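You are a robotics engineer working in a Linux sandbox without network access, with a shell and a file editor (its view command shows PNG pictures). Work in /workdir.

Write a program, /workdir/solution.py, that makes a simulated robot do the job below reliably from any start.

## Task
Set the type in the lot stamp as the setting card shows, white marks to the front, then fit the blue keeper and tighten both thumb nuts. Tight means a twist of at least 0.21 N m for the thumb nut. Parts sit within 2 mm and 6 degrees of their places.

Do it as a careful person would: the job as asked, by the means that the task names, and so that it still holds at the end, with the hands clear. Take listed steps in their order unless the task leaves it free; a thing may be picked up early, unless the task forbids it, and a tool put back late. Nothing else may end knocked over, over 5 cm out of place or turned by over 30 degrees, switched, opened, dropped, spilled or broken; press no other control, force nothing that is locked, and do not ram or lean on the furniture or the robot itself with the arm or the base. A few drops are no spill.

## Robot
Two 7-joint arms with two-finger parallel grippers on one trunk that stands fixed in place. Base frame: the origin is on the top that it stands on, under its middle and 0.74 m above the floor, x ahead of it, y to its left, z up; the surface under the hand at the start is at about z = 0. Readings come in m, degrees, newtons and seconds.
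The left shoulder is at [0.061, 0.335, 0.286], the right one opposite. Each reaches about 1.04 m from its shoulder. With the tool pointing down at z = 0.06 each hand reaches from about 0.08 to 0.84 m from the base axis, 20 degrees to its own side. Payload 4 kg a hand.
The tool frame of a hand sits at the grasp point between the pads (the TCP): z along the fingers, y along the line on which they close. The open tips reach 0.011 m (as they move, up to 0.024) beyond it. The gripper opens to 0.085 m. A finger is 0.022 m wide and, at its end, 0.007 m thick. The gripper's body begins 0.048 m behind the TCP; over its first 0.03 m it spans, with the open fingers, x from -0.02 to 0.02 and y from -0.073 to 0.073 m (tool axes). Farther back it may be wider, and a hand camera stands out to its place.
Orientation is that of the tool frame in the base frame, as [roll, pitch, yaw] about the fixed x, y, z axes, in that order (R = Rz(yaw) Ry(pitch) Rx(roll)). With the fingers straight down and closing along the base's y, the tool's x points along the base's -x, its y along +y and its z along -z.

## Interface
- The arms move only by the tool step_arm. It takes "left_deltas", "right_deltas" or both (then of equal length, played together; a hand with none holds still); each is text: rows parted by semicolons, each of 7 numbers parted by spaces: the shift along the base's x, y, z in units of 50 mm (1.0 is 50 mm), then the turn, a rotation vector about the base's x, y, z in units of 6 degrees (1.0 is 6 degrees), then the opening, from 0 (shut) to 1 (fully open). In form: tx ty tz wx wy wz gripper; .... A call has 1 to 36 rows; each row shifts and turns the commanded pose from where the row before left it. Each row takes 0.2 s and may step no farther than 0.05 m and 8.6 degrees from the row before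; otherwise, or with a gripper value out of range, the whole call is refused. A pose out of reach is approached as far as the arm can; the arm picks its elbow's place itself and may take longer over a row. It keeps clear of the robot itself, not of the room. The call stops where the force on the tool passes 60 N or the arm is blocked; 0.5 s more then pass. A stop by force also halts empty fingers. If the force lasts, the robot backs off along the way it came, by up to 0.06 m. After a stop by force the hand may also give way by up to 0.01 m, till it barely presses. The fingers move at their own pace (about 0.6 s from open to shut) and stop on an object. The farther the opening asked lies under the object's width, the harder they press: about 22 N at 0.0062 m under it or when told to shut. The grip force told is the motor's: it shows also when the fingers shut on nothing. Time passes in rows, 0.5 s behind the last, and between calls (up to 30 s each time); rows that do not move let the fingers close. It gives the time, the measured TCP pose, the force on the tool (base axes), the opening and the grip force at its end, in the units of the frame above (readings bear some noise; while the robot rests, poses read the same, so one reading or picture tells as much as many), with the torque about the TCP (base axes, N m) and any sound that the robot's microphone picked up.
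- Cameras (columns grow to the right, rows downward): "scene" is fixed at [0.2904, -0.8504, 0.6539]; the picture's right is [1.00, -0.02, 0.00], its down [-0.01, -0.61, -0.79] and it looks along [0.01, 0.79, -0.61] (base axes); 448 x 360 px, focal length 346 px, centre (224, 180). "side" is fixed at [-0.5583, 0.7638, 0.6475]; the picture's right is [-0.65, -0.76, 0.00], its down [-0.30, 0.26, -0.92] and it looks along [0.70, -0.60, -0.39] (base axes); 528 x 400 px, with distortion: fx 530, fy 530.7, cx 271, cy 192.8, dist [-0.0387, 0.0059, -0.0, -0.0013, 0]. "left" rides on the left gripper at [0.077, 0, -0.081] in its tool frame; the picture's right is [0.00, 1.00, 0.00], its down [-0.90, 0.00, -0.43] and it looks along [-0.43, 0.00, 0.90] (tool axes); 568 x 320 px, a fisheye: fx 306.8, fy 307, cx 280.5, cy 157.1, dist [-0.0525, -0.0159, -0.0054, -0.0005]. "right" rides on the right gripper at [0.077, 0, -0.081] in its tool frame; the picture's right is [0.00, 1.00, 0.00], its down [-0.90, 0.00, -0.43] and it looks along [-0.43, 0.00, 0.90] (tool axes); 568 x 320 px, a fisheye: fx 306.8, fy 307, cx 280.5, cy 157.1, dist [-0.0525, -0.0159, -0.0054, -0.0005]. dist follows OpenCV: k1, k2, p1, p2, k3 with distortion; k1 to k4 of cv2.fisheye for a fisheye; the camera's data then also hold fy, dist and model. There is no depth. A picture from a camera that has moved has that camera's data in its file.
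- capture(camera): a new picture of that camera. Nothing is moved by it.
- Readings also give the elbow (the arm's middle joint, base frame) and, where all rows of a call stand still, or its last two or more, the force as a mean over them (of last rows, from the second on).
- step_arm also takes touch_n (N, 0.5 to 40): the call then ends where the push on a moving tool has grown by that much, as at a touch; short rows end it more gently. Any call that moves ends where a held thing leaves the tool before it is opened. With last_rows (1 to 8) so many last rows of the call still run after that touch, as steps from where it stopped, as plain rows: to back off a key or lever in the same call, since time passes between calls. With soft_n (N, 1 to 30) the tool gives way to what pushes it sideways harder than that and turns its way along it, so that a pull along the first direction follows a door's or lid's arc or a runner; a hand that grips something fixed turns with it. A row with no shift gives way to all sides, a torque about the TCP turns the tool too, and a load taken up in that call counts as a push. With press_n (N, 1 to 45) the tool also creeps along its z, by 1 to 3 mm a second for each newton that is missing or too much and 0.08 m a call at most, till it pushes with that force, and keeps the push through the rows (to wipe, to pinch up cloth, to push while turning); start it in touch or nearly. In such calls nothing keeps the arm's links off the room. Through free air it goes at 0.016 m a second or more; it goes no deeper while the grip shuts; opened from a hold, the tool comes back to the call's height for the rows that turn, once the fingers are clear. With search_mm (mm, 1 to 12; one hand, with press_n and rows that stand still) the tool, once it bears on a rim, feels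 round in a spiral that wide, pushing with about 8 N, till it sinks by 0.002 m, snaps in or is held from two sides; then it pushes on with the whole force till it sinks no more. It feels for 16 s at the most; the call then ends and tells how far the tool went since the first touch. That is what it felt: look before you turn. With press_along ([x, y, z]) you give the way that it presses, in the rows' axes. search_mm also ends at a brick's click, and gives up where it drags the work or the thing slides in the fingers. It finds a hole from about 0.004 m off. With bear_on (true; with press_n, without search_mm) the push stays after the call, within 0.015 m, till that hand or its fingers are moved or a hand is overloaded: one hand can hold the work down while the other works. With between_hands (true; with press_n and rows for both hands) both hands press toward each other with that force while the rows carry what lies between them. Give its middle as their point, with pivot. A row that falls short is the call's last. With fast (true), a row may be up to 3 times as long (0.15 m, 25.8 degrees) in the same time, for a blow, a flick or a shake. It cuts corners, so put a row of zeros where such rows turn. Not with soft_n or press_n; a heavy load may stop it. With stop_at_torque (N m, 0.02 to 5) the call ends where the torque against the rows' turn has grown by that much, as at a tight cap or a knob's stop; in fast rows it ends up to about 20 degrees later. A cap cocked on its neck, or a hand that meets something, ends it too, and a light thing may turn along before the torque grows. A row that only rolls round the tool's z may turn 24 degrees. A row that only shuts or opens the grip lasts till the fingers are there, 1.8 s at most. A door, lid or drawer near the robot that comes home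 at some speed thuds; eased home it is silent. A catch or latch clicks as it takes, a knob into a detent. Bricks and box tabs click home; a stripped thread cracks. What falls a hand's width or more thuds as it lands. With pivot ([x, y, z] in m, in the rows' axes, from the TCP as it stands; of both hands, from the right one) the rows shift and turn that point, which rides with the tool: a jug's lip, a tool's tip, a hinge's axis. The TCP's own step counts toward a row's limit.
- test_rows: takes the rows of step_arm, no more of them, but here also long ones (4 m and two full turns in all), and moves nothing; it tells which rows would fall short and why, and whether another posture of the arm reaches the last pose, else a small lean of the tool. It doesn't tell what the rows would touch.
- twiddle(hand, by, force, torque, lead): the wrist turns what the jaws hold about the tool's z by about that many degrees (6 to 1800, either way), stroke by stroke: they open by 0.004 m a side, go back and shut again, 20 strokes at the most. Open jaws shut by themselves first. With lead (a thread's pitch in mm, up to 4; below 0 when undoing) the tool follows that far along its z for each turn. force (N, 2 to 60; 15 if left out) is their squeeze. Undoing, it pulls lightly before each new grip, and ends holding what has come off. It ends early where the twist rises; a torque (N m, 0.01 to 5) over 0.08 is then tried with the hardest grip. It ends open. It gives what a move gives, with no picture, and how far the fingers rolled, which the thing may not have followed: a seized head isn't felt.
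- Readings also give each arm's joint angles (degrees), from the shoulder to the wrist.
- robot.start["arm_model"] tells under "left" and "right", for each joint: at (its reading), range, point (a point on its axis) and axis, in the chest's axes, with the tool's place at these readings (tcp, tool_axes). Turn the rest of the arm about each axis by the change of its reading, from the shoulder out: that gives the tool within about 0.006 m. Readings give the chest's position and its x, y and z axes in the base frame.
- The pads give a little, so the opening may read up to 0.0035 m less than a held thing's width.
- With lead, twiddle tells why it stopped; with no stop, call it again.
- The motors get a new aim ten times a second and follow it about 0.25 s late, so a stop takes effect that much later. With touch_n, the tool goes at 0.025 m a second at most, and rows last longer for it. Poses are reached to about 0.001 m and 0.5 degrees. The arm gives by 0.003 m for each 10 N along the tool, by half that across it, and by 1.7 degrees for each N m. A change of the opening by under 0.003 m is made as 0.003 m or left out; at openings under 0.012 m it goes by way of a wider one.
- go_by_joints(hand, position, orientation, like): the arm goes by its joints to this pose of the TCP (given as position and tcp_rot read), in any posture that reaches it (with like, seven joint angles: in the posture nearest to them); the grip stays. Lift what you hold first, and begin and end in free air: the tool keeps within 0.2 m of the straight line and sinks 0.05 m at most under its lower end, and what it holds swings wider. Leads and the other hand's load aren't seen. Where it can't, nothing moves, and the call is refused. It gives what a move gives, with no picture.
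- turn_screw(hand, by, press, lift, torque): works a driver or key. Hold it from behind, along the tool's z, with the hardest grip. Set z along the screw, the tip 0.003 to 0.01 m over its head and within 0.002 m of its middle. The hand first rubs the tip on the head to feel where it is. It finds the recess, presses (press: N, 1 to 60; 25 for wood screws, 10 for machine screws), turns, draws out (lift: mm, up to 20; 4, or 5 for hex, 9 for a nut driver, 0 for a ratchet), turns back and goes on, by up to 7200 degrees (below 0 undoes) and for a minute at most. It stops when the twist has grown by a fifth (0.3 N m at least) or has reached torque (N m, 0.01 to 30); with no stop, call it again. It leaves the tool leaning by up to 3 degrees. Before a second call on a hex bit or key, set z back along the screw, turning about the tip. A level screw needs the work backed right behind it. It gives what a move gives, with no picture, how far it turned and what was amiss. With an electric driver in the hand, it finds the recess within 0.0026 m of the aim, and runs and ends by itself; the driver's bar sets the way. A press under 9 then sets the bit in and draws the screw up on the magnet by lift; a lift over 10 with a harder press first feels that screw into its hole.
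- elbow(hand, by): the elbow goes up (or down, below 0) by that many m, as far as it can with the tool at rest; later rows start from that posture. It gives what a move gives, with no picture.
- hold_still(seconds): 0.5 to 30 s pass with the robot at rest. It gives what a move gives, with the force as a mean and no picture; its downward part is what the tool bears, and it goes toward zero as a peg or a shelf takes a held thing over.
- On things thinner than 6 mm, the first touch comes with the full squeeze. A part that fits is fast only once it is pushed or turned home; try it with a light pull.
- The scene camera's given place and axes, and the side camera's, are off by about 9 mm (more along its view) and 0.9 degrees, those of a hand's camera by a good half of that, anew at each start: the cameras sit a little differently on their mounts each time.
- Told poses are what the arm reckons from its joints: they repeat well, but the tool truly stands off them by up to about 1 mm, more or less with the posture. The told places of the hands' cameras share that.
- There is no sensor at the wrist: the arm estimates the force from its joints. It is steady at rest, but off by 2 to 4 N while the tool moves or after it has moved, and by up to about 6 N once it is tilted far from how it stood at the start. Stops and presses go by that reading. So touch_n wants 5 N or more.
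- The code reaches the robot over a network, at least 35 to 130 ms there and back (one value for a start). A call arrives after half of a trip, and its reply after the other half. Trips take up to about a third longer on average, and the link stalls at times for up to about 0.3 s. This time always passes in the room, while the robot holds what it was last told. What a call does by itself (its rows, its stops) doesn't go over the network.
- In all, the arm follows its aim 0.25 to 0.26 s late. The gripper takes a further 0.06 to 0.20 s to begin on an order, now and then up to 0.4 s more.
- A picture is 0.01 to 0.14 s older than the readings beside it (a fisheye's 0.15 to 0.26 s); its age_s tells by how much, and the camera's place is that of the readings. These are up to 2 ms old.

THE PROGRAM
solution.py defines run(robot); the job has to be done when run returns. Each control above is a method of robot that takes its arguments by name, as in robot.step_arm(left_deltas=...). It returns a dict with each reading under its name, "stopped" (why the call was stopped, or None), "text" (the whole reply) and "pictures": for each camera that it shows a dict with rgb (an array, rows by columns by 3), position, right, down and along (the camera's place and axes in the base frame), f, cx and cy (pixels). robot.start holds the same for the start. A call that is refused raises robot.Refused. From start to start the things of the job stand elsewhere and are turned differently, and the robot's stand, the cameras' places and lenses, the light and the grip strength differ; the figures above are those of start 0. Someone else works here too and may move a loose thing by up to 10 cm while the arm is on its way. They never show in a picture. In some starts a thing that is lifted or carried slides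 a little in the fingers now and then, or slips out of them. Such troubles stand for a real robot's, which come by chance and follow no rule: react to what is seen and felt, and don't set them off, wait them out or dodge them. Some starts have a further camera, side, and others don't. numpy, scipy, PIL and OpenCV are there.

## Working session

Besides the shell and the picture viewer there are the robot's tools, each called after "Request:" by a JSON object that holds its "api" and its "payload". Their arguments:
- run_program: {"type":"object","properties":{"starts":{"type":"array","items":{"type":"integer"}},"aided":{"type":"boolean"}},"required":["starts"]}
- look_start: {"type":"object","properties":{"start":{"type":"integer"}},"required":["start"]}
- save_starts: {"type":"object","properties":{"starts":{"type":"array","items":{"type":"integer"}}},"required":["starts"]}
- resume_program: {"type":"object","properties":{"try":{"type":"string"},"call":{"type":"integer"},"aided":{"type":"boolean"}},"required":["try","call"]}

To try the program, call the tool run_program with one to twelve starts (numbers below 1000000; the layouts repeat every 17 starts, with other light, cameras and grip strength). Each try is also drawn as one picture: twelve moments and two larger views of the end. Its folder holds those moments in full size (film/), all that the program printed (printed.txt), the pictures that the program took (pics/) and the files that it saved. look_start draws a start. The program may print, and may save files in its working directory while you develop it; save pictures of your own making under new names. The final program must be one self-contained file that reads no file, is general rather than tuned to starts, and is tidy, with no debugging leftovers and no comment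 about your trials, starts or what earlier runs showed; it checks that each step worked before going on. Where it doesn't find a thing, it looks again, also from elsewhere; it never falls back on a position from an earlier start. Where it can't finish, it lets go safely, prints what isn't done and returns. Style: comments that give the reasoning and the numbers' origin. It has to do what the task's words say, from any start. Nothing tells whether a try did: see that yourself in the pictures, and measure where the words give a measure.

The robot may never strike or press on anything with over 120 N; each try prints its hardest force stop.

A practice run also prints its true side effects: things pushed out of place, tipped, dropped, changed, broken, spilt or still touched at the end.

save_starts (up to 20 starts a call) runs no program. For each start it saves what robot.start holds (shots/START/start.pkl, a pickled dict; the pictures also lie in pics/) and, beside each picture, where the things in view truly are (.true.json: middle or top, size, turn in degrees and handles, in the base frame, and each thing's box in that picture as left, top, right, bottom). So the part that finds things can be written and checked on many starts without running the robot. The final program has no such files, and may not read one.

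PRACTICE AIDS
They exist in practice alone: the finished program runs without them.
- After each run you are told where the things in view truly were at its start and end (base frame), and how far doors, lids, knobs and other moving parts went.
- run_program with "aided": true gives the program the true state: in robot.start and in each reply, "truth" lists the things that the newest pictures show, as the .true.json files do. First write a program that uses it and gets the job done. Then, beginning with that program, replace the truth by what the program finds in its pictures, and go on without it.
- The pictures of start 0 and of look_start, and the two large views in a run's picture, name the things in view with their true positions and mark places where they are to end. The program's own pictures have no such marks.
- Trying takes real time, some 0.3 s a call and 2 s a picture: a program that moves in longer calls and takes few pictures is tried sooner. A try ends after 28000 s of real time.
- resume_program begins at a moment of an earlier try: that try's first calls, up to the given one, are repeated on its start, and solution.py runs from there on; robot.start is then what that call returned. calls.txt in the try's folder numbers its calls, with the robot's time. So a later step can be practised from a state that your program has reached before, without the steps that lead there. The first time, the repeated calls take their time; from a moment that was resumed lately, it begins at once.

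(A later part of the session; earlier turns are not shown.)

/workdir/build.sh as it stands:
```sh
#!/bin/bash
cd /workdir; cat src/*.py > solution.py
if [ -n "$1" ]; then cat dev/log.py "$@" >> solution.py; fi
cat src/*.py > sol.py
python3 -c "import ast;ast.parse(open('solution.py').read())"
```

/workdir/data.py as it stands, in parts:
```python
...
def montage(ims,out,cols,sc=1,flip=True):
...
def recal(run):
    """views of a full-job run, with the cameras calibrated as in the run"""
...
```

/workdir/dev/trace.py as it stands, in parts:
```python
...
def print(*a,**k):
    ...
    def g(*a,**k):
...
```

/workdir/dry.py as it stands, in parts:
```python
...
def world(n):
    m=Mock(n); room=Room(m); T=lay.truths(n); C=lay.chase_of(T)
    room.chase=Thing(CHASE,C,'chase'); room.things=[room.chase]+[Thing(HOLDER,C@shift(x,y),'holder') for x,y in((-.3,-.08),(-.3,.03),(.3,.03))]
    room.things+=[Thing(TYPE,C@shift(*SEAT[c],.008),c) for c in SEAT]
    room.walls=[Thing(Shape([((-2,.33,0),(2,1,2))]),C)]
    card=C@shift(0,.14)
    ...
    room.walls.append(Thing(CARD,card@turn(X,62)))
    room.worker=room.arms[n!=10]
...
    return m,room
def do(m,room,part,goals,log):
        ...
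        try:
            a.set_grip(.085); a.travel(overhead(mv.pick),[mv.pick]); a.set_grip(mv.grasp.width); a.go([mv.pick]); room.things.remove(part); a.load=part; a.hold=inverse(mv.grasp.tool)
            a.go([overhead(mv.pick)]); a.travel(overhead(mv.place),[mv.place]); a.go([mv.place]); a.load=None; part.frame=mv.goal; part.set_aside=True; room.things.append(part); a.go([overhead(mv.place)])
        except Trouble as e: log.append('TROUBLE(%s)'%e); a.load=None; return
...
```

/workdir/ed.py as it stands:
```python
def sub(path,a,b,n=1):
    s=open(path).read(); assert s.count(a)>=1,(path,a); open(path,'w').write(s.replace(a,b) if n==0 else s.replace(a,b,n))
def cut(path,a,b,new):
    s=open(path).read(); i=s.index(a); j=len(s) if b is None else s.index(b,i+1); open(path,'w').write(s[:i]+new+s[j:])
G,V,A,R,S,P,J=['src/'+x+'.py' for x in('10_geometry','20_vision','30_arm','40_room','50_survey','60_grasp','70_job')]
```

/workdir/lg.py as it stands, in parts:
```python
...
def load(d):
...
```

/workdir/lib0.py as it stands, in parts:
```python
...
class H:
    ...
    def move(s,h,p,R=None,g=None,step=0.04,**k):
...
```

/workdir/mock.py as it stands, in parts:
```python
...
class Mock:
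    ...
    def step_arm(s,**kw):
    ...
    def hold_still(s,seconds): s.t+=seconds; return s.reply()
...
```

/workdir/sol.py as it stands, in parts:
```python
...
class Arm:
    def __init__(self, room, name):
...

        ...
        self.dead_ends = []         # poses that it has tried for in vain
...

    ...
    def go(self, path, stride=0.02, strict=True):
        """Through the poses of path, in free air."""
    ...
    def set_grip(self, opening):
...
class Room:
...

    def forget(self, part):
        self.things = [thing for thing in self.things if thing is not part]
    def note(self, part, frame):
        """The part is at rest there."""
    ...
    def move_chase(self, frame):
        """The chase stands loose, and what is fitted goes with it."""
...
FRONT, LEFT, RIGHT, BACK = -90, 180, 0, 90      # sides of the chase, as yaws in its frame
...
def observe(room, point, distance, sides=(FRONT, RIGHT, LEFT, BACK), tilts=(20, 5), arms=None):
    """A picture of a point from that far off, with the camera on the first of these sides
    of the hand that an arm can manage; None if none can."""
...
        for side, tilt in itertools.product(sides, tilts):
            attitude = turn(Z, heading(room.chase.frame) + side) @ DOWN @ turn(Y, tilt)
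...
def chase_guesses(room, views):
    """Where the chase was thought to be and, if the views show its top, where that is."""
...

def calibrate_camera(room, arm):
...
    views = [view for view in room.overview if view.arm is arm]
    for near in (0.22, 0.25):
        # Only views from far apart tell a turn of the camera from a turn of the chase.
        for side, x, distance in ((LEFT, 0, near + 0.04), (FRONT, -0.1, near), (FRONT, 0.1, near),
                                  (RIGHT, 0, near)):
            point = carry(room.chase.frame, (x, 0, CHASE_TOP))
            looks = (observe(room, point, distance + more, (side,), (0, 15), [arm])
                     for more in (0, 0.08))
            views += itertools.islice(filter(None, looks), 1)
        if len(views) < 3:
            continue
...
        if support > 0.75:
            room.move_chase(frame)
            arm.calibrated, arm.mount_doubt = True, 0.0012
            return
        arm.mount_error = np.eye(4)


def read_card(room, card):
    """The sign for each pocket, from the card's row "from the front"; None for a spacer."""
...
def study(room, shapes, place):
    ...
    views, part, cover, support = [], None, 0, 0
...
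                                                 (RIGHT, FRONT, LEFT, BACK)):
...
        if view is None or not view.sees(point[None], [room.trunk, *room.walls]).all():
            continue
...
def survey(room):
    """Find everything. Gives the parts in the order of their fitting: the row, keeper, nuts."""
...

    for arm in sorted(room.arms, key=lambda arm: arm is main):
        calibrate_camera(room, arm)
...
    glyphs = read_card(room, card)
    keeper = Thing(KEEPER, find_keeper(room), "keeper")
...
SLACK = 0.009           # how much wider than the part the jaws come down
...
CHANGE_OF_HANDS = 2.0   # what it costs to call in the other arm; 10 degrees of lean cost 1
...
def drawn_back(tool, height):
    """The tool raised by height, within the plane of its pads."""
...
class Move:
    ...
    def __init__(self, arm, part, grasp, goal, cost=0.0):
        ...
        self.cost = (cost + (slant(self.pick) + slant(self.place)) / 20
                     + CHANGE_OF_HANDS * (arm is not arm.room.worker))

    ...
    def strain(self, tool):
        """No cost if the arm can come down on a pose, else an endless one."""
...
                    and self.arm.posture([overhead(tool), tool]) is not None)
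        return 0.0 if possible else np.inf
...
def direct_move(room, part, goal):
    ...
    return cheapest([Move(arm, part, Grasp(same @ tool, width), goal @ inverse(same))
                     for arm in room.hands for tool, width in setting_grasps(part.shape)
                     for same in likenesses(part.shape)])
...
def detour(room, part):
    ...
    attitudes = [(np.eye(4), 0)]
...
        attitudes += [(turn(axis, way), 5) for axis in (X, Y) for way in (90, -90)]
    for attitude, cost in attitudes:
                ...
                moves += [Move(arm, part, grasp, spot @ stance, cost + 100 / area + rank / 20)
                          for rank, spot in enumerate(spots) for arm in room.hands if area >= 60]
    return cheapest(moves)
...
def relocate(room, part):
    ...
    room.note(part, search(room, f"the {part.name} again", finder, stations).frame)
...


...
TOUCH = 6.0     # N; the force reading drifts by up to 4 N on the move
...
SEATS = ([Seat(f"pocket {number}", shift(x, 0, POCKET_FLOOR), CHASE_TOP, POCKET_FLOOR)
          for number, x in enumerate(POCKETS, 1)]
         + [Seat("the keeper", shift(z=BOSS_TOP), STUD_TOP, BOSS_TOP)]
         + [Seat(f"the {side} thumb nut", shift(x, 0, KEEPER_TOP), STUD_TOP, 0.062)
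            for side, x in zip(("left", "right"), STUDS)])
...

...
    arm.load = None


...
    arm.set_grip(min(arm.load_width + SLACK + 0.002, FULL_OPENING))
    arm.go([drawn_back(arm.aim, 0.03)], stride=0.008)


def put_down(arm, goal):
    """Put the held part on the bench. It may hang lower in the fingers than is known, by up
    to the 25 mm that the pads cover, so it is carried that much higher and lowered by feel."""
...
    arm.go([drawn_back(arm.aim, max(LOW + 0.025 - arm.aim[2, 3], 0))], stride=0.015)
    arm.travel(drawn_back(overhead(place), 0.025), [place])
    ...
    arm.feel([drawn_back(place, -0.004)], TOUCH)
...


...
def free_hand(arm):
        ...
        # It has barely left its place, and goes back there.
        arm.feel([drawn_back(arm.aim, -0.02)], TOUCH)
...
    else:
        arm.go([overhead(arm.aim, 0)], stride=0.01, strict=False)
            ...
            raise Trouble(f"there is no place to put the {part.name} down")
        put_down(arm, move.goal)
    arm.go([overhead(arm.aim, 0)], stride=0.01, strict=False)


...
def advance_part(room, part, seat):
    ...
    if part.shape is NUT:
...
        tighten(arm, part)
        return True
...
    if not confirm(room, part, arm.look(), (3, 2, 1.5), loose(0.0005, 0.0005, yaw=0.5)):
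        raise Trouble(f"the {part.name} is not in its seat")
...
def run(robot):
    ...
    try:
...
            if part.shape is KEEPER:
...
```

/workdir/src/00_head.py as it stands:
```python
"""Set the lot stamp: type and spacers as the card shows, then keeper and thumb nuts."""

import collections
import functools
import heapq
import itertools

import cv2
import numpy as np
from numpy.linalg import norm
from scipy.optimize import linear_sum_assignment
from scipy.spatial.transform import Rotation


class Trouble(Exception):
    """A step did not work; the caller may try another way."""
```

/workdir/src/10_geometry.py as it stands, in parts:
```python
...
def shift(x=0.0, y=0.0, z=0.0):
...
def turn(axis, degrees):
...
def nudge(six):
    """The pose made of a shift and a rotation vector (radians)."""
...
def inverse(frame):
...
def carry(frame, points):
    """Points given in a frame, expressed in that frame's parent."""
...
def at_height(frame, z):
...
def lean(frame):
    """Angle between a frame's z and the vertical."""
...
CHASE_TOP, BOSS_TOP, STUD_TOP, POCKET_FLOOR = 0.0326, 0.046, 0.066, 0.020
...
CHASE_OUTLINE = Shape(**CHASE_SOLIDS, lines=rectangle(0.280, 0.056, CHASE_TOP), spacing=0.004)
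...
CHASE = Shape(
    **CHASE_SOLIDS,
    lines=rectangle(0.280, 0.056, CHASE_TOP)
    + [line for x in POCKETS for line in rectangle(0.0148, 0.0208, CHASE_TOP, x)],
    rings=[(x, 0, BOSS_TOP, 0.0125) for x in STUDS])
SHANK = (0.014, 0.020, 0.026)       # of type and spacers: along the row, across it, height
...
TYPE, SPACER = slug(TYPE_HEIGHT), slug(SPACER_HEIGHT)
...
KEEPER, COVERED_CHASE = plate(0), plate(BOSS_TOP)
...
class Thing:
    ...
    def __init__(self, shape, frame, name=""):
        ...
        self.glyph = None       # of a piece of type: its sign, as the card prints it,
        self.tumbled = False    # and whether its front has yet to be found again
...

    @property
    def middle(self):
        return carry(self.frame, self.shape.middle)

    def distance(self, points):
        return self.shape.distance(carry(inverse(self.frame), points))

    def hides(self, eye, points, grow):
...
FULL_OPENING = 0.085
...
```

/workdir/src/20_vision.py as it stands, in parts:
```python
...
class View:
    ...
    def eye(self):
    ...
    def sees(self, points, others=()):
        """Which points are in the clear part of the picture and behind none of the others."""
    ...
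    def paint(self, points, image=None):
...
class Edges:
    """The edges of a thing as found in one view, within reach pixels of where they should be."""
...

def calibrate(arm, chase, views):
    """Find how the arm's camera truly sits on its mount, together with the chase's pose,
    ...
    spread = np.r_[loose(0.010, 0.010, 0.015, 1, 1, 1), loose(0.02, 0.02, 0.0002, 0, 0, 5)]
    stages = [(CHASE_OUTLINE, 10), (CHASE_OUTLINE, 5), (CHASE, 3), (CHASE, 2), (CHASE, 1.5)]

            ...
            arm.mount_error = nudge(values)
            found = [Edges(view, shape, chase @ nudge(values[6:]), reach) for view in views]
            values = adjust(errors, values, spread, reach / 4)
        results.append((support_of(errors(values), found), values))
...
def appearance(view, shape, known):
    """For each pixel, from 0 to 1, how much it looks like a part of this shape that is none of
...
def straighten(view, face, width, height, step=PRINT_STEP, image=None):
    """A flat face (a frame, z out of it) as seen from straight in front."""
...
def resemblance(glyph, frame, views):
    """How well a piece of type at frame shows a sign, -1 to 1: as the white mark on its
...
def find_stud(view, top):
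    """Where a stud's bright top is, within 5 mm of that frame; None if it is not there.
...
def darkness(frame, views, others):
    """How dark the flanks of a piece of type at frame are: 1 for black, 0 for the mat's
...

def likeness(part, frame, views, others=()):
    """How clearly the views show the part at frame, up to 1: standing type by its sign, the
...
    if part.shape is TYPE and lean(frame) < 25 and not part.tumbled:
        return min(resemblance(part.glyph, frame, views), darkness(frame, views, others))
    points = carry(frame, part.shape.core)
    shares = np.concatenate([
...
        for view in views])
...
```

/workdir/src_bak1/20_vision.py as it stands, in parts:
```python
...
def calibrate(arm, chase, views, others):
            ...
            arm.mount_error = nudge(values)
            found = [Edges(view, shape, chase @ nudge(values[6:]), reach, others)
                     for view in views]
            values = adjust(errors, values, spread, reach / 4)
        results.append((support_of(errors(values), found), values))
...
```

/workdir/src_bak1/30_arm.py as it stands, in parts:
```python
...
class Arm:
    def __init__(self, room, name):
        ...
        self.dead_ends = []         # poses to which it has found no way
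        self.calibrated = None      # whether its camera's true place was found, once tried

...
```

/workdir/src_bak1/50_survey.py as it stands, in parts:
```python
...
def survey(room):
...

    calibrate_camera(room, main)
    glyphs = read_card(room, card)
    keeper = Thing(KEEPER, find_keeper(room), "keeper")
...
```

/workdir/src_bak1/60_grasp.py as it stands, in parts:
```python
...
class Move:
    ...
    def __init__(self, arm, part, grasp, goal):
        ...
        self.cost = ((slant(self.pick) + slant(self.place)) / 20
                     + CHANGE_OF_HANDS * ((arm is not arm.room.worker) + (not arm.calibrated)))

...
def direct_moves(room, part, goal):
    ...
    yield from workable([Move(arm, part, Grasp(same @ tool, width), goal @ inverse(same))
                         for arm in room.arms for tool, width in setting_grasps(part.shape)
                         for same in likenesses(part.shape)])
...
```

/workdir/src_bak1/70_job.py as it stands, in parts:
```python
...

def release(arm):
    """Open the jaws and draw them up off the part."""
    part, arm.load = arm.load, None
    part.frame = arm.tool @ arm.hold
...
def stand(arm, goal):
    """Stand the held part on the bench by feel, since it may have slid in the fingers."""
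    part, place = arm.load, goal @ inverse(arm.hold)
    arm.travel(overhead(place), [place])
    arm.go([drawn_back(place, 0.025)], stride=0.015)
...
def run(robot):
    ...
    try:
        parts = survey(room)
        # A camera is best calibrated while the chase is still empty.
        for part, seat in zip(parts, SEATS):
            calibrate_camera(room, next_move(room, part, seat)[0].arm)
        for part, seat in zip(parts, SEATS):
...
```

```bash
cd /workdir && sed -i 's/G,sup=calibrate(a,C,W,\[\])/G,sup=calibrate(a,C,W)/' data.py && cat > e.py <<'EOF'
from ed import *
# both cameras are calibrated at the start
sub(V,"def calibrate(arm, chase, views, outline, detail, others):","def calibrate(arm, chase, views):")
sub(V,"[(outline, 10), (outline, 5), (detail, 3), (detail, 2), (detail, 1.5)]","[(CHASE_OUTLINE, 10), (CHASE_OUTLINE, 5), (CHASE, 3), (CHASE, 2), (CHASE, 1.5)]")
sub(V,'''            found = [Edges(view, shape, chase @ nudge(values[6:]), reach, others)
                     for view in views]
''','''            found = [Edges(view, shape, chase @ nudge(values[6:]), reach) for view in views]
''')
cut(S,"def calibrate_camera(","def read_card",'''def calibrate_camera(room, arm):
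    """From views of the empty chase. An arm whose camera cannot be made to fit is not used."""
    views = [view for view in room.overview if view.arm is arm]
    for near in (0.22, 0.25):
        # Only views from far apart tell a turn of the camera from a turn of the chase.
        for side, x, distance in ((LEFT, 0, near + 0.04), (FRONT, -0.1, near), (FRONT, 0.1, near),
                                  (RIGHT, 0, near)):
            point = carry(room.chase.frame, (x, 0, CHASE_TOP))
            looks = (observe(room, point, distance + more, (side,), (0, 15), [arm])
                     for more in (0, 0.08))
            views += itertools.islice(filter(None, looks), 1)
        if len(views) < 3:
            continue
        frame, support = calibrate(arm, chase_guesses(room, views)[-1], views)
        if support > 0.75:
            room.move_chase(frame)
            arm.calibrated, arm.mount_doubt = True, 0.0012
            return
        arm.mount_error = np.eye(4)


''')
sub(S,'''    arms = arms or sorted(room.arms, key=lambda arm: (not arm.calibrated, arm is not room.worker))
    for arm in arms:
''','''    for arm in arms or room.hands:
''')
sub(S,"    calibrate_camera(room, main)\n",'''    for arm in sorted(room.arms, key=lambda arm: arm is main):
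        calibrate_camera(room, arm)
    if not any(arm.calibrated for arm in room.arms):
        raise Trouble("the cameras' pictures do not fit the chase")
''')
sub(S,'''    for distance, side in itertools.product((0.2, 0.3), (RIGHT, FRONT, LEFT, BACK)):
        view = observe(room, point, distance + size, (side,), (0, 15, -15, 35))
''','''    for arm, distance, side in itertools.product(room.hands, (0.2, 0.3),
                                                 (RIGHT, FRONT, LEFT, BACK)):
        view = observe(room, point, distance + size, (side,), (0, 15, -15, 35), [arm])
''')
sub(A,"self.calibrated = None      # whether its camera's true place was found, once tried","self.calibrated = False     # whether its camera's true place has been found")
sub(R,'''    def forget(self, part):''','''    @property
    def hands(self):
        """The arms that can be used, the one at work first."""
        arms = [arm for arm in self.arms if arm.calibrated] or self.arms
        return sorted(arms, key=lambda arm: arm is not self.worker)

    def forget(self, part):''')
sub(P,"+ CHANGE_OF_HANDS * ((arm is not arm.room.worker) + (not arm.calibrated)))","+ CHANGE_OF_HANDS * (arm is not arm.room.worker))")
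sub(P,'''        possible = (self.arm.calibrated is not False
                    and not any(np.allclose(end, tool, atol=0.01) for end in self.arm.dead_ends)
''','''        possible = (not any(np.allclose(end, tool, atol=0.01) for end in self.arm.dead_ends)
''')
sub(P,"for arm in room.arms for tool, width in","for arm in room.hands for tool, width in")
sub(P,"enumerate(spots) for arm in room.arms if","enumerate(spots) for arm in room.hands if")
sub(J,"    calibrate_camera(room, arm)\n","")
cut(J,"        # A camera is best calibrated while","        for part, seat in zip(parts, SEATS):\n            if part.shape is KEEPER","")
sub('src/00_head.py',"import contextlib\n","")
sub(J,'''        parts = survey(room)
        for part, seat in zip(parts, SEATS):''','''        for part, seat in zip(survey(room), SEATS):''')

# laid on its side once only
sub(G,'''        self.tumbled = False    # and whether its front has yet to be found again
''','''        self.tumbled = False    # and whether its front has yet to be found again
        self.set_aside = False  # whether it has been put on a free spot for a better grasp
''')
sub(P,"    if shape in (TYPE, SPACER):\n        attitudes +=","    if shape in (TYPE, SPACER) and not part.set_aside:\n        attitudes +=")
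sub(J,'''        put_down(arm, move.goal)
        return False''','''        put_down(arm, move.goal)
        part.set_aside = True
        return False''')
sub(J,"    part.tumbled = part.shape is TYPE\n","    part.tumbled, part.set_aside = part.shape is TYPE, False\n")

# a released part is where it rests, not where the hand thought it was
cut(J,"def let_go(arm):","def put_down",'''def let_go(arm, frame):
    arm.room.note(arm.load, frame)
    arm.load = None


def release(arm, frame):
    """Open the jaws and draw them up off the part, which should then rest at frame."""
    let_go(arm, frame)
    arm.set_grip(min(arm.load_width + SLACK + 0.002, FULL_OPENING))
    arm.go([drawn_back(arm.aim, 0.03)], stride=0.008)


''')
sub(J,"    part, place = arm.load, goal @ inverse(arm.hold)\n","    place = goal @ inverse(arm.hold)\n")
sub(J,"    release(arm)\n    part.frame = goal\n","    release(arm, goal)\n")
sub(J,"-0.02)], TOUCH)\n        release(arm)\n","-0.02)], TOUCH)\n        release(arm, arm.load_origin)\n")
sub(J,"        let_go(arm)\n        tighten","        let_go(arm, room.chase.frame @ at_height(seat.frame, seat.rest))\n        tighten")
sub(J,"    release(arm)\n    part.frame = room.chase.frame @ seat.frame\n","    release(arm, room.chase.frame @ seat.frame)\n")

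# likeness by appearance
cut(V,"def likeness(",None,'''def likeness(part, frame, views, others=()):
    """How clearly the views show the part at frame, up to 1: standing type by its sign, the
    rest by colour."""
    if part.shape is TYPE and lean(frame) < 25 and not part.tumbled:
        return min(resemblance(part.glyph, frame, views), darkness(frame, views, others))
    points = carry(frame, part.shape.core)
    shares = np.concatenate([
        view.paint(points, appearance(view, part.shape, ()))[view.sees(points, others)]
        for view in views])
    return shares.sum() / max(len(shares), 1)
''')
sub('dry.py',"    room.worker=room.arms[n!=10]","    room.worker=room.arms[n!=10]\n    for a in room.arms: a.calibrated=True")
sub('dry.py',"part.frame=mv.goal;","part.frame=mv.goal; part.set_aside=True;")
EOF
python3 e.py; ./build.sh dev/trace.py
cat > t13.py <<'EOF'
# side faces of standing type: front (marked) against back (blank)
import sys,re; from data import *
def side(glyph,frame,view):
    face=frame@shift(0,-SHANK[1]/2,0.019)@turn(X,90); ray=view.eye-face[:3,3]; sq=ray@face[:3,2]/norm(ray)
    if sq<.15 or not view.sees(carry(face,.005*np.array([X,-X,Y,-Y]))).all(): return None
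    return sq,norm(ray),straighten(view,face,.02,.03)
ims=[]
for run in sys.argv[1:]:
    room,V,F=recal(run); c=[int(l.split('#')[1].split()[0]) for l in open(f'runs/{run}/trace.txt') if ' scores ' in l][0]
    W=[v for v in V if v.call<=c+1][-6:]
    for v in W:
        for x in(-.384,-.342,.216):
          for y in(-.08,.03):
            fr=F@shift(x,y,.008)
            if norm(v.eye-fr[:3,3])>.3 or (x>0 and y<0): continue
            for way in(0,180):
                r=side(None,fr@turn(Z,way),v)
                if r and x!=-.342: print(run,v.call,x,y,way,np.round(r[:2],2)); ims.append(r[2])
    v=[v for v in W if norm(v.eye-carry(F,(-.3,-.08,0)))<.26]
    montage([x.rgb for x in v],'m2.png',2)
montage(ims,'m.png',12,1,False)
EOF
python3 t13.py 031_start3
```

```text
031_start3 53 0.216 0.03 0 [0.41 0.22]
031_start3 63 -0.384 -0.08 0 [0.41 0.22]
031_start3 71 -0.384 0.03 0 [0.58 0.21]
031_start3 75 -0.384 0.03 0 [0.25 0.24]
```

```bash
cd /workdir && python3 - <<'EOF'
import cv2,numpy as np
a=cv2.imread('m.png');b=cv2.imread('m2.png'); a=cv2.resize(a[:,:320],None,fx=2,fy=2)
a=np.pad(a,((0,0),(0,b.shape[1]-a.shape[1]),(0,0))); cv2.imwrite('m.png',np.vstack([a,b]))
EOF
python3 lg2.py 031_start0 719 731 | cut -c1-260
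```

```text
720 twiddle {'by': 240.0, 'lead': 1.25, 'torque': 0.3} 1571.0 [0.3747, -0.1522, 0.0849] [-179.7, 0.2, 143.9] [1.4, 1.0, -2.0] 0.0415 the twist at the wrist rose to the torque asked for ['fingers rolled: 145.0', 'strokes: 6']
723 twiddle {'by': 45, 'lead': 1.25, 'torque': 0.35} 1585.7 [0.3742, -0.152, 0.0852] [-179.8, 0.1, 160.2] [1.8, -0.9, 0.1] 0.0413  ['fingers rolled: 45.0', 'strokes: 2']
726 twiddle {'by': 45, 'lead': 1.25, 'torque': 0.35} 1593.6 [0.3746, -0.1517, 0.0851] [-179.8, 0.1, 115.3] [-0.1, 0.0, 0.7] 0.0428  ['fingers rolled: 45.0', 'strokes: 1']
729 step_ar {'n': 4, 'd': [0.1, 0.0, 30.0]} 1596.2 [0.374, -0.152, 0.1157] [-179.8, 0.1, 115.3] [1.9, -0.6, -1.3] 0.0428  
730 step_ar {'n': 1, 'd': [0.0, 0.0, 9.6]} 1596.9 [0.3739, -0.1516, 0.1248] [-179.8, 0.1, 115.3] [0.6, -1.1, -0.4] 0.0428  
```

View /workdir/m.png

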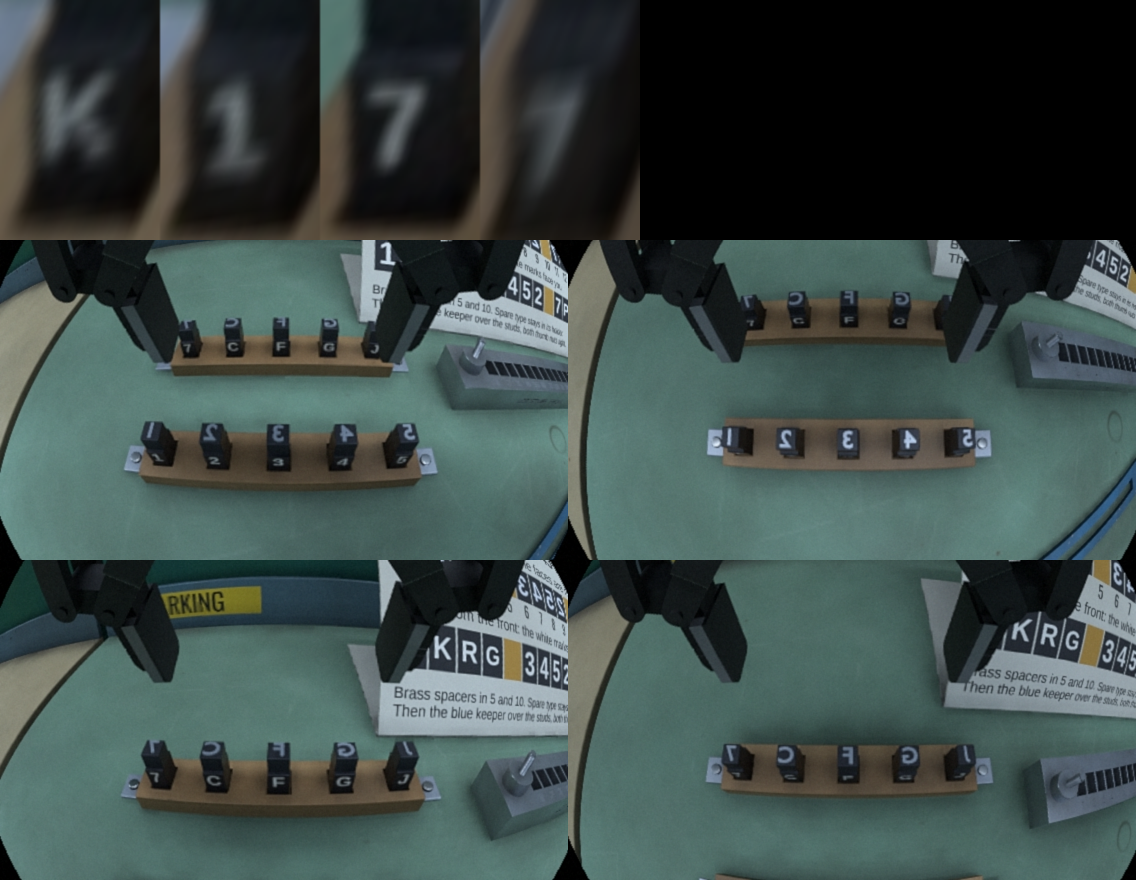

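```bash
cd /workdir && for r in 029_start5 029_start8 030_start11 031_start0 031_start11; do echo $r; grep -A1 "twiddle" runs/$r/trace.txt | grep -v "^--" | sed -e 's/the twist at the wrist rose to the torque asked for/STOP/' | awk '/twiddle/{printf "%s %s %s %s %s z%s %s", $4,$6,$7,$8,"",$11,$12} /confirm/{print "  ->",$4,$5,$6,$7}'; done; python3 lg2.py 031_start0 669 678 | cut -c1-200; grep -h "find_stud" runs/031*/trace.txt
```

```text
029_start5
right (900, 0.3, 800.0,  z0.0898])   -> True (-122.7 -0.2 59.9|0.2
right (900, 0.3, 900.0,  z0.0875])   -> True (-122.3 -0.2 56.3|0.2
right (np.float64(891.0943762953169), 0.3, 476.0,  z0.0865]) STOP  -> True (-122.4 -0.3 54.8|0.2
right (45, 0.35, 1.0,  z0.0865]) STOP  -> True (-122.5 -0.4 54.4|0.2
right (45, 0.35, 1.0,  z0.0863]) STOP  -> True (-122.7 -0.2 54.0|0.2
left (900, 0.3, 870.0,  z0.0905])   -> True (121.8 -0.4 60.2|0.1
left (900, 0.3, 900.0,  z0.0871])   -> True (121.8 -0.4 56.5|0.1
left (900, 0.3, 399.0,  z0.0865]) STOP  -> True (121.8 -0.5 54.0|0.1
left (45, 0.35, 1.0,  z0.0863]) STOP  -> True (121.6 -0.4 53.6|0.1
left (45, 0.35, 28.0,  z0.0863]) STOP  -> True (121.5 -0.4 53.8|0.1
029_start8
right (900, 0.3, 780.0,  z0.094])   -> True (-121.3 0.1 59.3|0.0
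right (900, 0.3, 900.0,  z0.0878])   -> True (-121.0 0.2 56.2|0.0
right (np.float64(868.8304197969201), 0.3, 501.0,  z0.0855]) STOP  -> True (-121.2 0.1 54.5|0.0
right (45, 0.35, 1.0,  z0.0855]) STOP  -> True (-121.4 -0.1 54.2|0.0
right (45, 0.35, 1.0,  z0.0853]) STOP  -> True (-121.5 -0.4 53.7|0.0
left (900, 0.3, 880.0,  z0.0905])   -> True (121.4 -0.1 59.6|0.1
left (900, 0.3, 900.0,  z0.0882])   -> True (121.4 -0.1 56.6|0.1
left (900, 0.3, 373.0,  z0.0865]) STOP  -> True (121.5 0.2 53.5|0.1
left (45, 0.35, 1.0,  z0.0864]) STOP  -> True (121.5 0.2 53.6|0.1
left (45, 0.35, 45.0,  z0.0862])   -> True (121.8 0.3 53.4|0.1
030_start11
right (900, 0.3, 800.0,  z0.0916])   -> True (-121.3 0.1 59.8|-0.3
right (900, 0.3, 900.0,  z0.088])   -> True (-121.1 0.1 56.3|-0.3
right (np.float64(892.1252157555331), 0.3, 476.0,  z0.0857]) STOP  -> True (-121.0 -0.2 54.2|-0.3
right (45, 0.35, 1.0,  z0.0855]) STOP  -> True (-121.1 -0.1 54.0|-0.3
right (45, 0.35, 1.0,  z0.0855]) STOP  -> True (-121.1 -0.2 53.7|-0.3
left (900, 0.3, 860.0,  z0.0911])   -> True (127.8 -0.0 59.5|-0.1
left (900, 0.3, 900.0,  z0.088])   -> True (127.8 0.1 56.4|-0.1
left (900, 0.3, 399.0,  z0.0863]) STOP  -> True (128.0 -0.2 54.6|-0.1
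left (45, 0.35, 1.0,  z0.0862]) STOP  -> True (127.9 -0.1 54.6|-0.1
left (45, 0.35, 1.0,  z0.086]) STOP  -> True (128.0 -0.3 54.2|-0.1
031_start0
left (900, 0.3, 890.0,  z0.0924])   -> True (-121.6 0.4 57.3|0.1
left (900, 0.3, 900.0,  z0.0872])   -> True (-121.6 0.2 54.5|0.1
left (np.float64(380.35708721738115), 0.3, 380.0,  z0.0848])   -> True (-121.7 -0.1 53.9|0.1
left (240.0, 0.3, 240.0,  z0.0864])   -> True (-122.1 -0.1 53.9|0.1
left (240.0, 0.3, 240.0,  z0.0866])   -> True (-122.1 0.1 53.8|0.1
left (240.0, 0.3, 240.0,  z0.086])   -> True (-122.4 -0.2 53.2|0.1
left (240.0, 0.3, 152.0,  z0.0846]) STOP  -> True (-122.4 -0.2 53.5|0.1
left (45, 0.35, 45.0,  z0.0847])   -> True (-122.5 -0.2 53.7|0.1
left (45, 0.35, 45.0,  z0.0849])   -> True (-122.4 -0.1 53.7|0.1
left (900, 0.3, 880.0,  z0.0919])   -> False (125.1 0.6 63.6|0.3
left (900, 0.3, 880.0,  z0.0863])   -> True (121.7 0.0 57.4|0.3
left (900, 0.3, 579.0,  z0.0875]) STOP  -> False (121.7 0.0 57.4|0.3
left (240.0, 0.3, 145.0,  z0.0849]) STOP  -> True (122.5 0.3 54.5|-0.0
left (45, 0.35, 45.0,  z0.0852])   -> True (122.7 0.3 53.9|-0.0
left (45, 0.35, 45.0,  z0.0851])   -> True (122.8 0.5 53.8|-0.0
031_start11
left (900, 0.3, 890.0,  z0.0894])   -> True (-121.8 -0.1 57.4|0.2
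left (900, 0.3, 900.0,  z0.0863])   -> True (-121.8 -0.4 54.1|0.2
left (np.float64(278.07918658918095), 0.3, 278.0,  z0.0839])   -> True (-122.3 -0.4 53.6|0.2
left (240.0, 0.3, 98.0,  z0.0852]) STOP  -> True (-122.3 -0.5 54.2|0.2
left (45, 0.35, 1.0,  z0.085]) STOP  -> True (-122.3 -0.7 53.7|0.2
left (45, 0.35, 1.0,  z0.085]) STOP  -> True (-122.5 -0.7 53.7|0.2
left (900, 0.3, 870.0,  z0.091])   -> True (122.3 -0.0 58.3|0.1
left (900, 0.3, 890.0,  z0.0874])   -> True (122.3 0.1 54.9|0.1
left (np.float64(503.7615983116064), 0.3, 419.0,  z0.0842]) STOP  -> True (122.2 -0.1 54.7|0.1
left (45, 0.35, 1.0,  z0.0841]) STOP  -> True (122.1 -0.2 54.5|0.1
left (45, 0.35, 1.0,  z0.084]) STOP  -> True (122.0 -0.3 54.7|0.1
669 step_ar {'n': 19, 'd': [93.4, 87.3, 0.4]} 1295.4 [0.3736, -0.1523, 0.1251] [-179.7, 0.1, -89.7] [0.2, -0.6, -1.4] 0.0276  
672 step_ar {'n': 3, 'd': [-0.0, -5.7, -24.0]} 1297.8 [0.374, -0.1576, 0.1006] [-179.8, -0.3, -89.6] [0.6, 1.2, 0.2] 0.0276  
675 step_ar {'touch_n': 10.0, 'n': 7, 'd': [0.1, 0.0, -12.9]} 1300.9 [0.3748, -0.1607, 0.0948] [-179.8, -0.5, -89.7] [0.9, 0.7, 8.9] 0.0271  
676 twiddle {'by': 900, 'lead': 1.25, 'torque': 0.3} 1362.7 [0.3736, -0.1527, 0.0919] [-179.9, 0.5, 109.9] [0.7, 1.4, 0.3] 0.0415  ['fingers rolled: 880.0', 'strokes: 6']
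 920.1 #617 find_stud [ 1.5 -1.3  0. ]
1296.6 #671 find_stud [ 5.  -0.5  0. ]
1085.4 #684 find_stud [-0.5 -0.3  0. ]
1366.0 #745 find_stud [-0.2  0.   0. ]
```

```bash
cd /workdir && cat > t14.py <<'EOF'
import sys; from data import *
ims=[]
for run in sys.argv[1:]:
    room,V,F=recal(run); L=open(f'runs/{run}/trace.txt').read().split('\n'); x=None
    for i,l in enumerate(L):
        if 'sight' in l and 'sup' in l and ('|' in l) and abs(abs(float(l.split('(')[1].split()[0]))-122)<6 and float(l.split('(')[1].split()[2].split('|')[0])>85:
            c=int(l.split('#')[1].split()[0]); v=at(V,c); x=np.sign(float(l.split('(')[1].split()[0]))*.122
            top=F@shift(x,0,STUD_TOP); s=find_stud(v,top); print(run,c,None if s is None else (carry(inverse(top),s)*1000).round(1))
            ims.append(straighten(v,top,.05,.05))
montage(ims,'m.png',5,1.1,False)
EOF
python3 t14.py 029_start5 029_start8 030_start11 031_start0 031_start11
```

```text
029_start5 509 [-1.  0.  0.]
029_start5 550 [-0.2  0.5  0. ]
029_start8 468 [-0.5  0.3  0. ]
029_start8 509 [ 0.3 -0.5  0. ]
030_start11 704 [-0.3  0.   0. ]
030_start11 747 [ 0.8 -0.2  0. ]
030_start11 785 [0.5 0.  0. ]
031_start0 617 [ 1.  -1.2  0. ]
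031_start0 671 [ 1.3 -1.5  0. ]
031_start11 684 [1.3 0.2 0. ]
031_start11 745 [ 1.3 -0.3  0. ]
```

View /workdir/m.png

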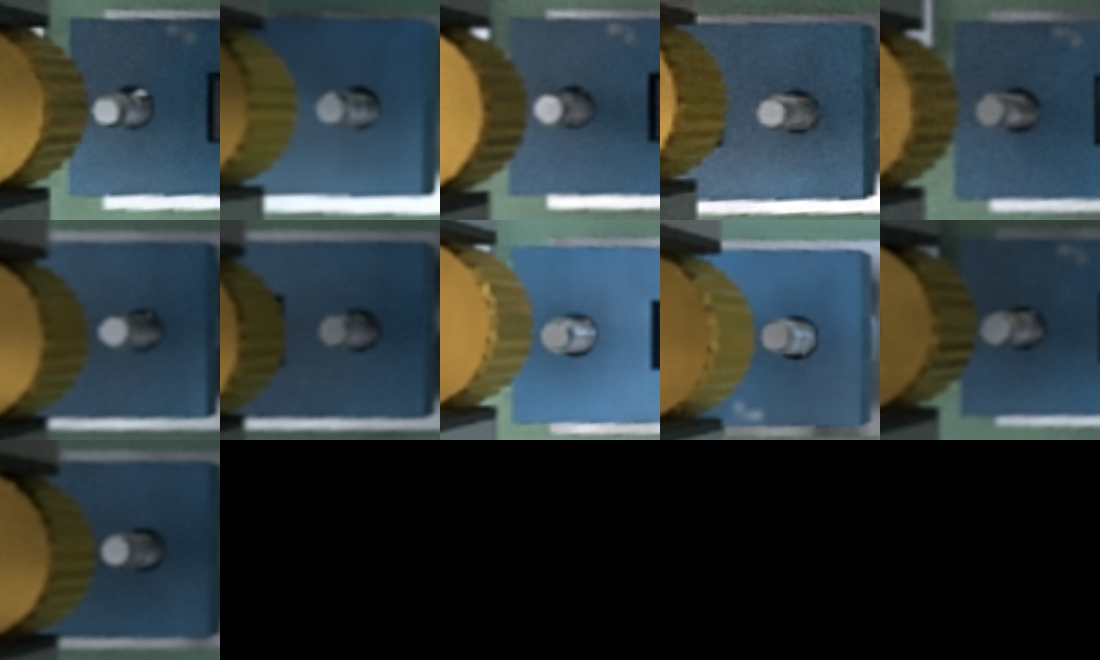

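```bash
cd /workdir && grep -n twiddle runs/031_start0/calls.txt | cut -c1-140; cp solution.py sol_keep.py; cat > solution.py <<'EOF'
def run(robot):
    def show(tag,r):
        t=robot.capture(camera='left').get('truth') or []
        n=[(round(x['centre'][1],3),round(x['centre'][2],5),x['yaw']) for x in t if 'nut' in x['name'] and x['centre'][2]>.04]
        print(tag,r.get('fingers rolled'),r.get('strokes'),r.get('stopped'),r.get('left_position'),r.get('left_tcp_rot'),r.get('left_gripper_force'),n)
    show('start',robot.start)
    for k in [dict(by=240,torque=.3),dict(by=45,torque=.35),dict(by=45,torque=.25,force=60),dict(by=45,torque=.3,force=60),dict(by=45,torque=.35,force=60),dict(by=45,torque=.35,force=60),dict(by=45,torque=.45,force=60),dict(by=45,torque=.6,force=60),dict(by=45,torque=1.0,force=60)]:
        r=robot.twiddle(hand='left',lead=1.25,**k); show(k,r)
    print(r['text'][-600:])
EOF
```

```text
622:622 987.3 s twiddle
626:626 1061.0 s twiddle
630:630 1104.8 s twiddle
634:634 1164.5 s twiddle
638:638 1189.1 s twiddle
642:642 1222.8 s twiddle
646:646 1253.8 s twiddle
649:649 1262.3 s twiddle
652:652 1270.1 s twiddle
676:676 1362.7 s twiddle
696:696 1446.2 s twiddle
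700:700 1511.5 s twiddle
720:720 1571.0 s twiddle
723:723 1585.7 s twiddle
726:726 1593.6 s twiddle
```

Request:
{"api": "resume_program", "payload": {"try": "031_start0", "call": 633, "aided": true}}

```text
start 0: the program ran to its end; ended at 1245 s after 19 calls; force stops 0; side effects: none; picture: runs/032_start0/film.png
truly, at the start (base frame, m): letter p type middle [0.405, -0.288, 0.027], turned -90.0 degrees; figure seven type middle [0.405, 0.354, 0.027], turned -90.0 degrees; brass spacer middle [0.363, -0.493, 0.017], turned 179.0 degrees; figure two type middle [0.295, 0.312, 0.027], turned -90.0 degrees; figure five type middle [0.295, 0.186, 0.027], turned -90.0 degrees; figure four type middle [0.295, 0.228, 0.027], turned -90.0 degrees; figure three type middle [0.295, 0.27, 0.027], turned -90.0 degrees; brass spacer middle [0.261, -0.003, 0.017], turned 4.0 degrees; letter g type middle [0.405, 0.228, 0.027], turned -90.0 degrees; letter r type middle [0.405, -0.33, 0.027], turned -90.0 degrees; letter k type middle [0.405, -0.246, 0.027], turned -90.0 degrees; figure one type middle [0.295, 0.354, 0.027], turned -90.0 degrees; keeper plate middle [0.19, -0.144, 0.004], turned 82.0 degrees; thumb nut middle [0.281, -0.24, 0.008], turned -113.0 degrees; thumb nut middle [0.285, -0.316, 0.008], turned -78.0 degrees; letter j type middle [0.405, 0.186, 0.027], turned -90.0 degrees
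truly, at the end (base frame, m): letter p type middle [0.375, -0.123, 0.039], turned -90.0 degrees; figure seven type middle [0.375, -0.106, 0.039], turned -90.0 degrees; brass spacer middle [0.375, -0.089, 0.037], turned 90.0 degrees; figure two type middle [0.375, -0.073, 0.039], turned -90.0 degrees; figure five type middle [0.375, -0.056, 0.039], turned -90.0 degrees; figure four type middle [0.375, -0.038, 0.039], turned -90.0 degrees; figure three type middle [0.375, -0.021, 0.039], turned -89.0 degrees; brass spacer middle [0.375, -0.004, 0.037], turned -90.0 degrees; letter g type middle [0.375, 0.013, 0.039], turned -90.0 degrees; letter r type middle [0.375, 0.029, 0.039], turned -90.0 degrees; letter k type middle [0.375, 0.047, 0.039], turned -90.0 degrees; figure one type middle [0.375, 0.064, 0.039], turned -90.0 degrees; keeper plate middle [0.375, -0.029, 0.05], turned -90.0 degrees; thumb nut middle [0.281, -0.24, 0.008], turned -113.0 degrees; thumb nut middle [0.375, 0.092, 0.062], turned 173.0 degrees; letter j type middle [0.405, 0.186, 0.027], turned -90.0 degrees
start None None None [0.374, 0.0919, 0.086] [179.7, -0.2, -101.1] 0.1 [(0.092, 0.062, -176.0)]
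{'by': 240, 'torque': 0.3} 86.0 4 the twist at the wrist rose to the torque asked for [0.3742, 0.0918, 0.0863] [-179.9, -0.1, 158.2] 0.2 [(0.092, 0.062, 176.0)]
{'by': 45, 'torque': 0.35} 45.0 1 None [0.3743, 0.0914, 0.0867] [-179.9, 0.0, 113.2] 0.1 [(0.092, 0.062, 176.0)]
{'by': 45, 'torque': 0.25, 'force': 60} 10.0 2 the twist at the wrist rose to the torque asked for [0.3745, 0.0915, 0.0866] [-179.8, 0.0, 159.4] 0.3 [(0.092, 0.062, 176.0)]
{'by': 45, 'torque': 0.3, 'force': 60} 45.0 2 None [0.3744, 0.0913, 0.0867] [-179.7, 0.1, 113.7] 0.1 [(0.092, 0.062, 175.0)]
{'by': 45, 'torque': 0.35, 'force': 60} 45.0 1 None [0.3746, 0.0912, 0.0871] [-179.6, 0.2, 123.6] 0.0 [(0.092, 0.062, 174.0)]
{'by': 45, 'torque': 0.35, 'force': 60} 44.0 1 None [0.3734, 0.0918, 0.0873] [179.7, -0.2, 168.7] 0.1 [(0.092, 0.062, 174.0)]
{'by': 45, 'torque': 0.45, 'force': 60} 45.0 1 None [0.3731, 0.0917, 0.0878] [179.9, -0.5, 123.7] 0.1 [(0.092, 0.062, 174.0)]
{'by': 45, 'torque': 0.6, 'force': 60} 45.0 1 None [0.3736, 0.0921, 0.0885] [179.8, -0.6, 124.1] 0.1 [(0.092, 0.062, 173.0)]
{'by': 45, 'torque': 1.0, 'force': 60} 45.0 1 None [0.3733, 0.0929, 0.0893] [179.8, -0.7, 124.0] 0.0 [(0.092, 0.062, 173.0)]
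0.0415
left_gripper_force: 0.0
left_joint angles: [-1.5, 46.6, -61.1, 112.3, 51.5, 54.9, 149.8]
left_elbow: [0.3621, 0.3472, 0.5789]
right_position: [0.2601, -0.676, 0.361]
right_tcp_rot: [-180.0, 0.2, 166.8]
right_force: [1.4, 3.5, 0.6]
right_mean force: [1.34, 3.56, 0.65]
right_moment: [-0.54, 0.03, -0.02]
right_grip_width: 0.0548
right_gripper_force: 0.1
right_joint angles: [-16.1, 16.4, 60.1, 84.7, -14.3, 87.0, -117.2]
right_elbow: [0.1772, -0.373, 0.6878]
chest position: [-0.0002, -0.0, 0.2859]
chest axes: [[1.0, 0.0, 0.0], [0.0, 1.0, 0.0], [0.0, 0.0, 1.0]]
fingers rolled: 45.0
strokes: 1
```

```bash
cd /workdir && python3 - <<'EOF'
import lg,numpy as np,glob
for r in ['029_start5','029_start8','030_start11','031_start0','031_start1','031_start3','031_start11']+[g[5:] for g in glob.glob('runs/01[4-9]_start2')]:
    try: L=lg.load('runs/'+r)
    except Exception as e: continue
    o={}
    for n,k,rep in L:
        if n=='step_arm' and not isinstance(rep,str):
            for a in('left','right'):
                if a+'_deltas' in k and k[a+'_deltas'].endswith(' 0.00000'): o.setdefault(a,[]).append(rep[a+'_gripper_force'])
    print(r,{a:np.percentile(v,[25,50,75]).round(1).tolist() for a,v in o.items()})
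EOF
cat > solution.py <<'EOF'
def run(robot):
    def show(tag,r):
        t=robot.capture(camera='left').get('truth') or []
        n=[(round(x['centre'][2],5),x['yaw']) for x in t if 'nut' in x['name'] and x['centre'][2]>.04]
        print(tag,r.get('fingers rolled'),r.get('strokes'),(r.get('stopped') or '')[:25],r.get('left_position')[2],r.get('left_tcp_rot')[2],r.get('left_gripper_force'),r.get('left_grip_width'),r.get('left_moment')[2],n)
        return t
    t=show('start',robot.start); print([x for x in t if 'nut' in x['name']][0])
    for k in [dict(by=330,torque=.08),dict(by=90,torque=.08),dict(by=45,torque=.12),dict(by=45,torque=.16),dict(by=45,torque=.2),dict(by=45,torque=.24),dict(by=45,torque=.28)]:
        r=robot.twiddle(hand='left',lead=1.25,**k); show(k,r)
    row=lambda w,g,n=1:';'.join(['0 0 0 0 0 %f %f'%(w/6,g)]*n)
    show('back',robot.step_arm(left_deltas=row(8,.48,4)))
    show('shut',robot.step_arm(left_deltas=row(0,0,5))); show('rest',robot.hold_still(seconds=1))
    for i in range(10):
        robot.step_arm(left_deltas=row(-1,0,2)); show('turn',robot.hold_still(seconds=1))
EOF
```

```text
029_start5 {'left': [35.6, 35.8, 36.0], 'right': [35.5, 35.7, 35.9]}
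029_start8 {'left': [43.6, 43.8, 44.0], 'right': [43.6, 43.8, 43.9]}
030_start11 {'left': [36.6, 36.8, 37.0], 'right': [36.7, 36.8, 37.0]}
031_start0 {'left': [21.7, 21.9, 22.0], 'right': [21.6, 21.8, 22.0]}
031_start1 {'right': [33.6, 33.8, 34.0]}
031_start3 {'right': [38.6, 38.8, 39.0]}
031_start11 {'left': [36.6, 36.8, 37.0], 'right': [36.7, 36.8, 36.9]}
018_start2 {'right': [43.6, 43.8, 44.0]}
016_start2 {'right': [43.6, 43.9, 44.0]}
019_start2 {'right': [43.6, 43.8, 44.0]}
014_start2 {'right': [43.7, 43.8, 44.0]}
017_start2 {'right': [43.6, 43.8, 44.0]}
015_start2 {'right': [43.6, 43.8, 44.0]}
```

Request:
{"api": "resume_program", "payload": {"try": "031_start0", "call": 629, "aided": true}}

```text
start 0: the program ran to its end; ended at 1208 s after 51 calls; force stops 0; side effects: ls nut1 is still touched; picture: runs/033_start0/film.png
truly, at the start (base frame, m): letter p type middle [0.405, -0.288, 0.027], turned -90.0 degrees; figure seven type middle [0.405, 0.354, 0.027], turned -90.0 degrees; brass spacer middle [0.363, -0.493, 0.017], turned 179.0 degrees; figure two type middle [0.295, 0.312, 0.027], turned -90.0 degrees; figure five type middle [0.295, 0.186, 0.027], turned -90.0 degrees; figure four type middle [0.295, 0.228, 0.027], turned -90.0 degrees; figure three type middle [0.295, 0.27, 0.027], turned -90.0 degrees; brass spacer middle [0.261, -0.003, 0.017], turned 4.0 degrees; letter g type middle [0.405, 0.228, 0.027], turned -90.0 degrees; letter r type middle [0.405, -0.33, 0.027], turned -90.0 degrees; letter k type middle [0.405, -0.246, 0.027], turned -90.0 degrees; figure one type middle [0.295, 0.354, 0.027], turned -90.0 degrees; keeper plate middle [0.19, -0.144, 0.004], turned 82.0 degrees; thumb nut middle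 [0.281, -0.24, 0.008], turned -113.0 degrees; thumb nut middle [0.285, -0.316, 0.008], turned -78.0 degrees; letter j type middle [0.405, 0.186, 0.027], turned -90.0 degrees
truly, at the end (base frame, m): letter p type middle [0.375, -0.123, 0.039], turned -90.0 degrees; figure seven type middle [0.375, -0.106, 0.039], turned -90.0 degrees; brass spacer middle [0.375, -0.089, 0.037], turned 90.0 degrees; figure two type middle [0.375, -0.073, 0.039], turned -90.0 degrees; figure five type middle [0.375, -0.056, 0.039], turned -90.0 degrees; figure four type middle [0.375, -0.038, 0.039], turned -90.0 degrees; figure three type middle [0.375, -0.021, 0.039], turned -89.0 degrees; brass spacer middle [0.375, -0.004, 0.037], turned -90.0 degrees; letter g type middle [0.375, 0.013, 0.039], turned -90.0 degrees; letter r type middle [0.375, 0.029, 0.039], turned -90.0 degrees; letter k type middle [0.375, 0.047, 0.039], turned -90.0 degrees; figure one type middle [0.375, 0.064, 0.039], turned -90.0 degrees; keeper plate middle [0.375, -0.029, 0.05], turned -90.0 degrees; thumb nut middle [0.281, -0.24, 0.008], turned -113.0 degrees; thumb nut middle [0.375, 0.092, 0.062], turned 175.0 degrees; letter j type middle [0.405, 0.186, 0.027], turned -90.0 degrees
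start None None  0.0862 99.5 0.1 0.0415 -0.07 [(0.063, -155.0)]
{'name': 'thumb nut', 'centre': [0.281, -0.24, 0.008], 'size': [0.028, 0.028, 0.016], 'yaw': -113.0, 'tilt': 0, 'foot_top_z': [0.0, 0.016]}
{'by': 330, 'torque': 0.08} 330.0 3  0.0859 129.6 0.2 0.0415 -0.15 [(0.062, -125.0)]
{'by': 90, 'torque': 0.08} 37.0 3 the twist at the wrist ro 0.0859 142.9 0.1 0.0415 -0.07 [(0.062, -172.0)]
{'by': 45, 'torque': 0.12} 0.0 2 the twist at the wrist ro 0.0857 140.7 0.3 0.0415 -0.15 [(0.062, -174.0)]
{'by': 45, 'torque': 0.16} 2.0 2 the twist at the wrist ro 0.0855 134.7 0.1 0.0415 -0.17 [(0.062, 179.0)]
{'by': 45, 'torque': 0.2} 2.0 2 the twist at the wrist ro 0.0849 132.1 0.1 0.0415 -0.04 [(0.062, 178.0)]
{'by': 45, 'torque': 0.24} 2.0 2 the twist at the wrist ro 0.0848 129.8 0.1 0.0415 -0.04 [(0.062, 177.0)]
{'by': 45, 'torque': 0.28} 1.0 2 the twist at the wrist ro 0.0845 127.0 0.1 0.042 0.02 [(0.062, 177.0)]
back None None  0.0853 159.0 0.0 0.042 -0.01 [(0.062, 177.0)]
shut None None  0.0847 159.1 22.3 0.0271 0.03 [(0.062, 177.0)]
rest None None  0.0847 159.1 21.2 0.0271 0.09 [(0.062, 177.0)]
turn None None  0.0846 157.3 22.1 0.0276 0.1 [(0.062, 176.0)]
turn None None  0.0846 155.2 21.7 0.0276 0.13 [(0.062, 176.0)]
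turn None None  0.0846 153.2 21.8 0.0276 0.05 [(0.062, 176.0)]
turn None None  0.0846 151.0 22.2 0.0276 0.02 [(0.062, 175.0)]
turn None None  0.0846 149.2 21.3 0.0281 0.14 [(0.062, 175.0)]
turn None None  0.0845 147.2 21.8 0.0281 0.18 [(0.062, 175.0)]
turn None None  0.0845 145.3 21.7 0.0281 -0.1 [(0.062, 175.0)]
turn None None  0.0845 143.3 21.9 0.0281 0.01 [(0.062, 175.0)]
turn None None  0.0845 141.2 21.8 0.0281 -0.14 [(0.062, 175.0)]
turn None None  0.0845 139.1 21.9 0.0276 -0.09 [(0.062, 175.0)]
```

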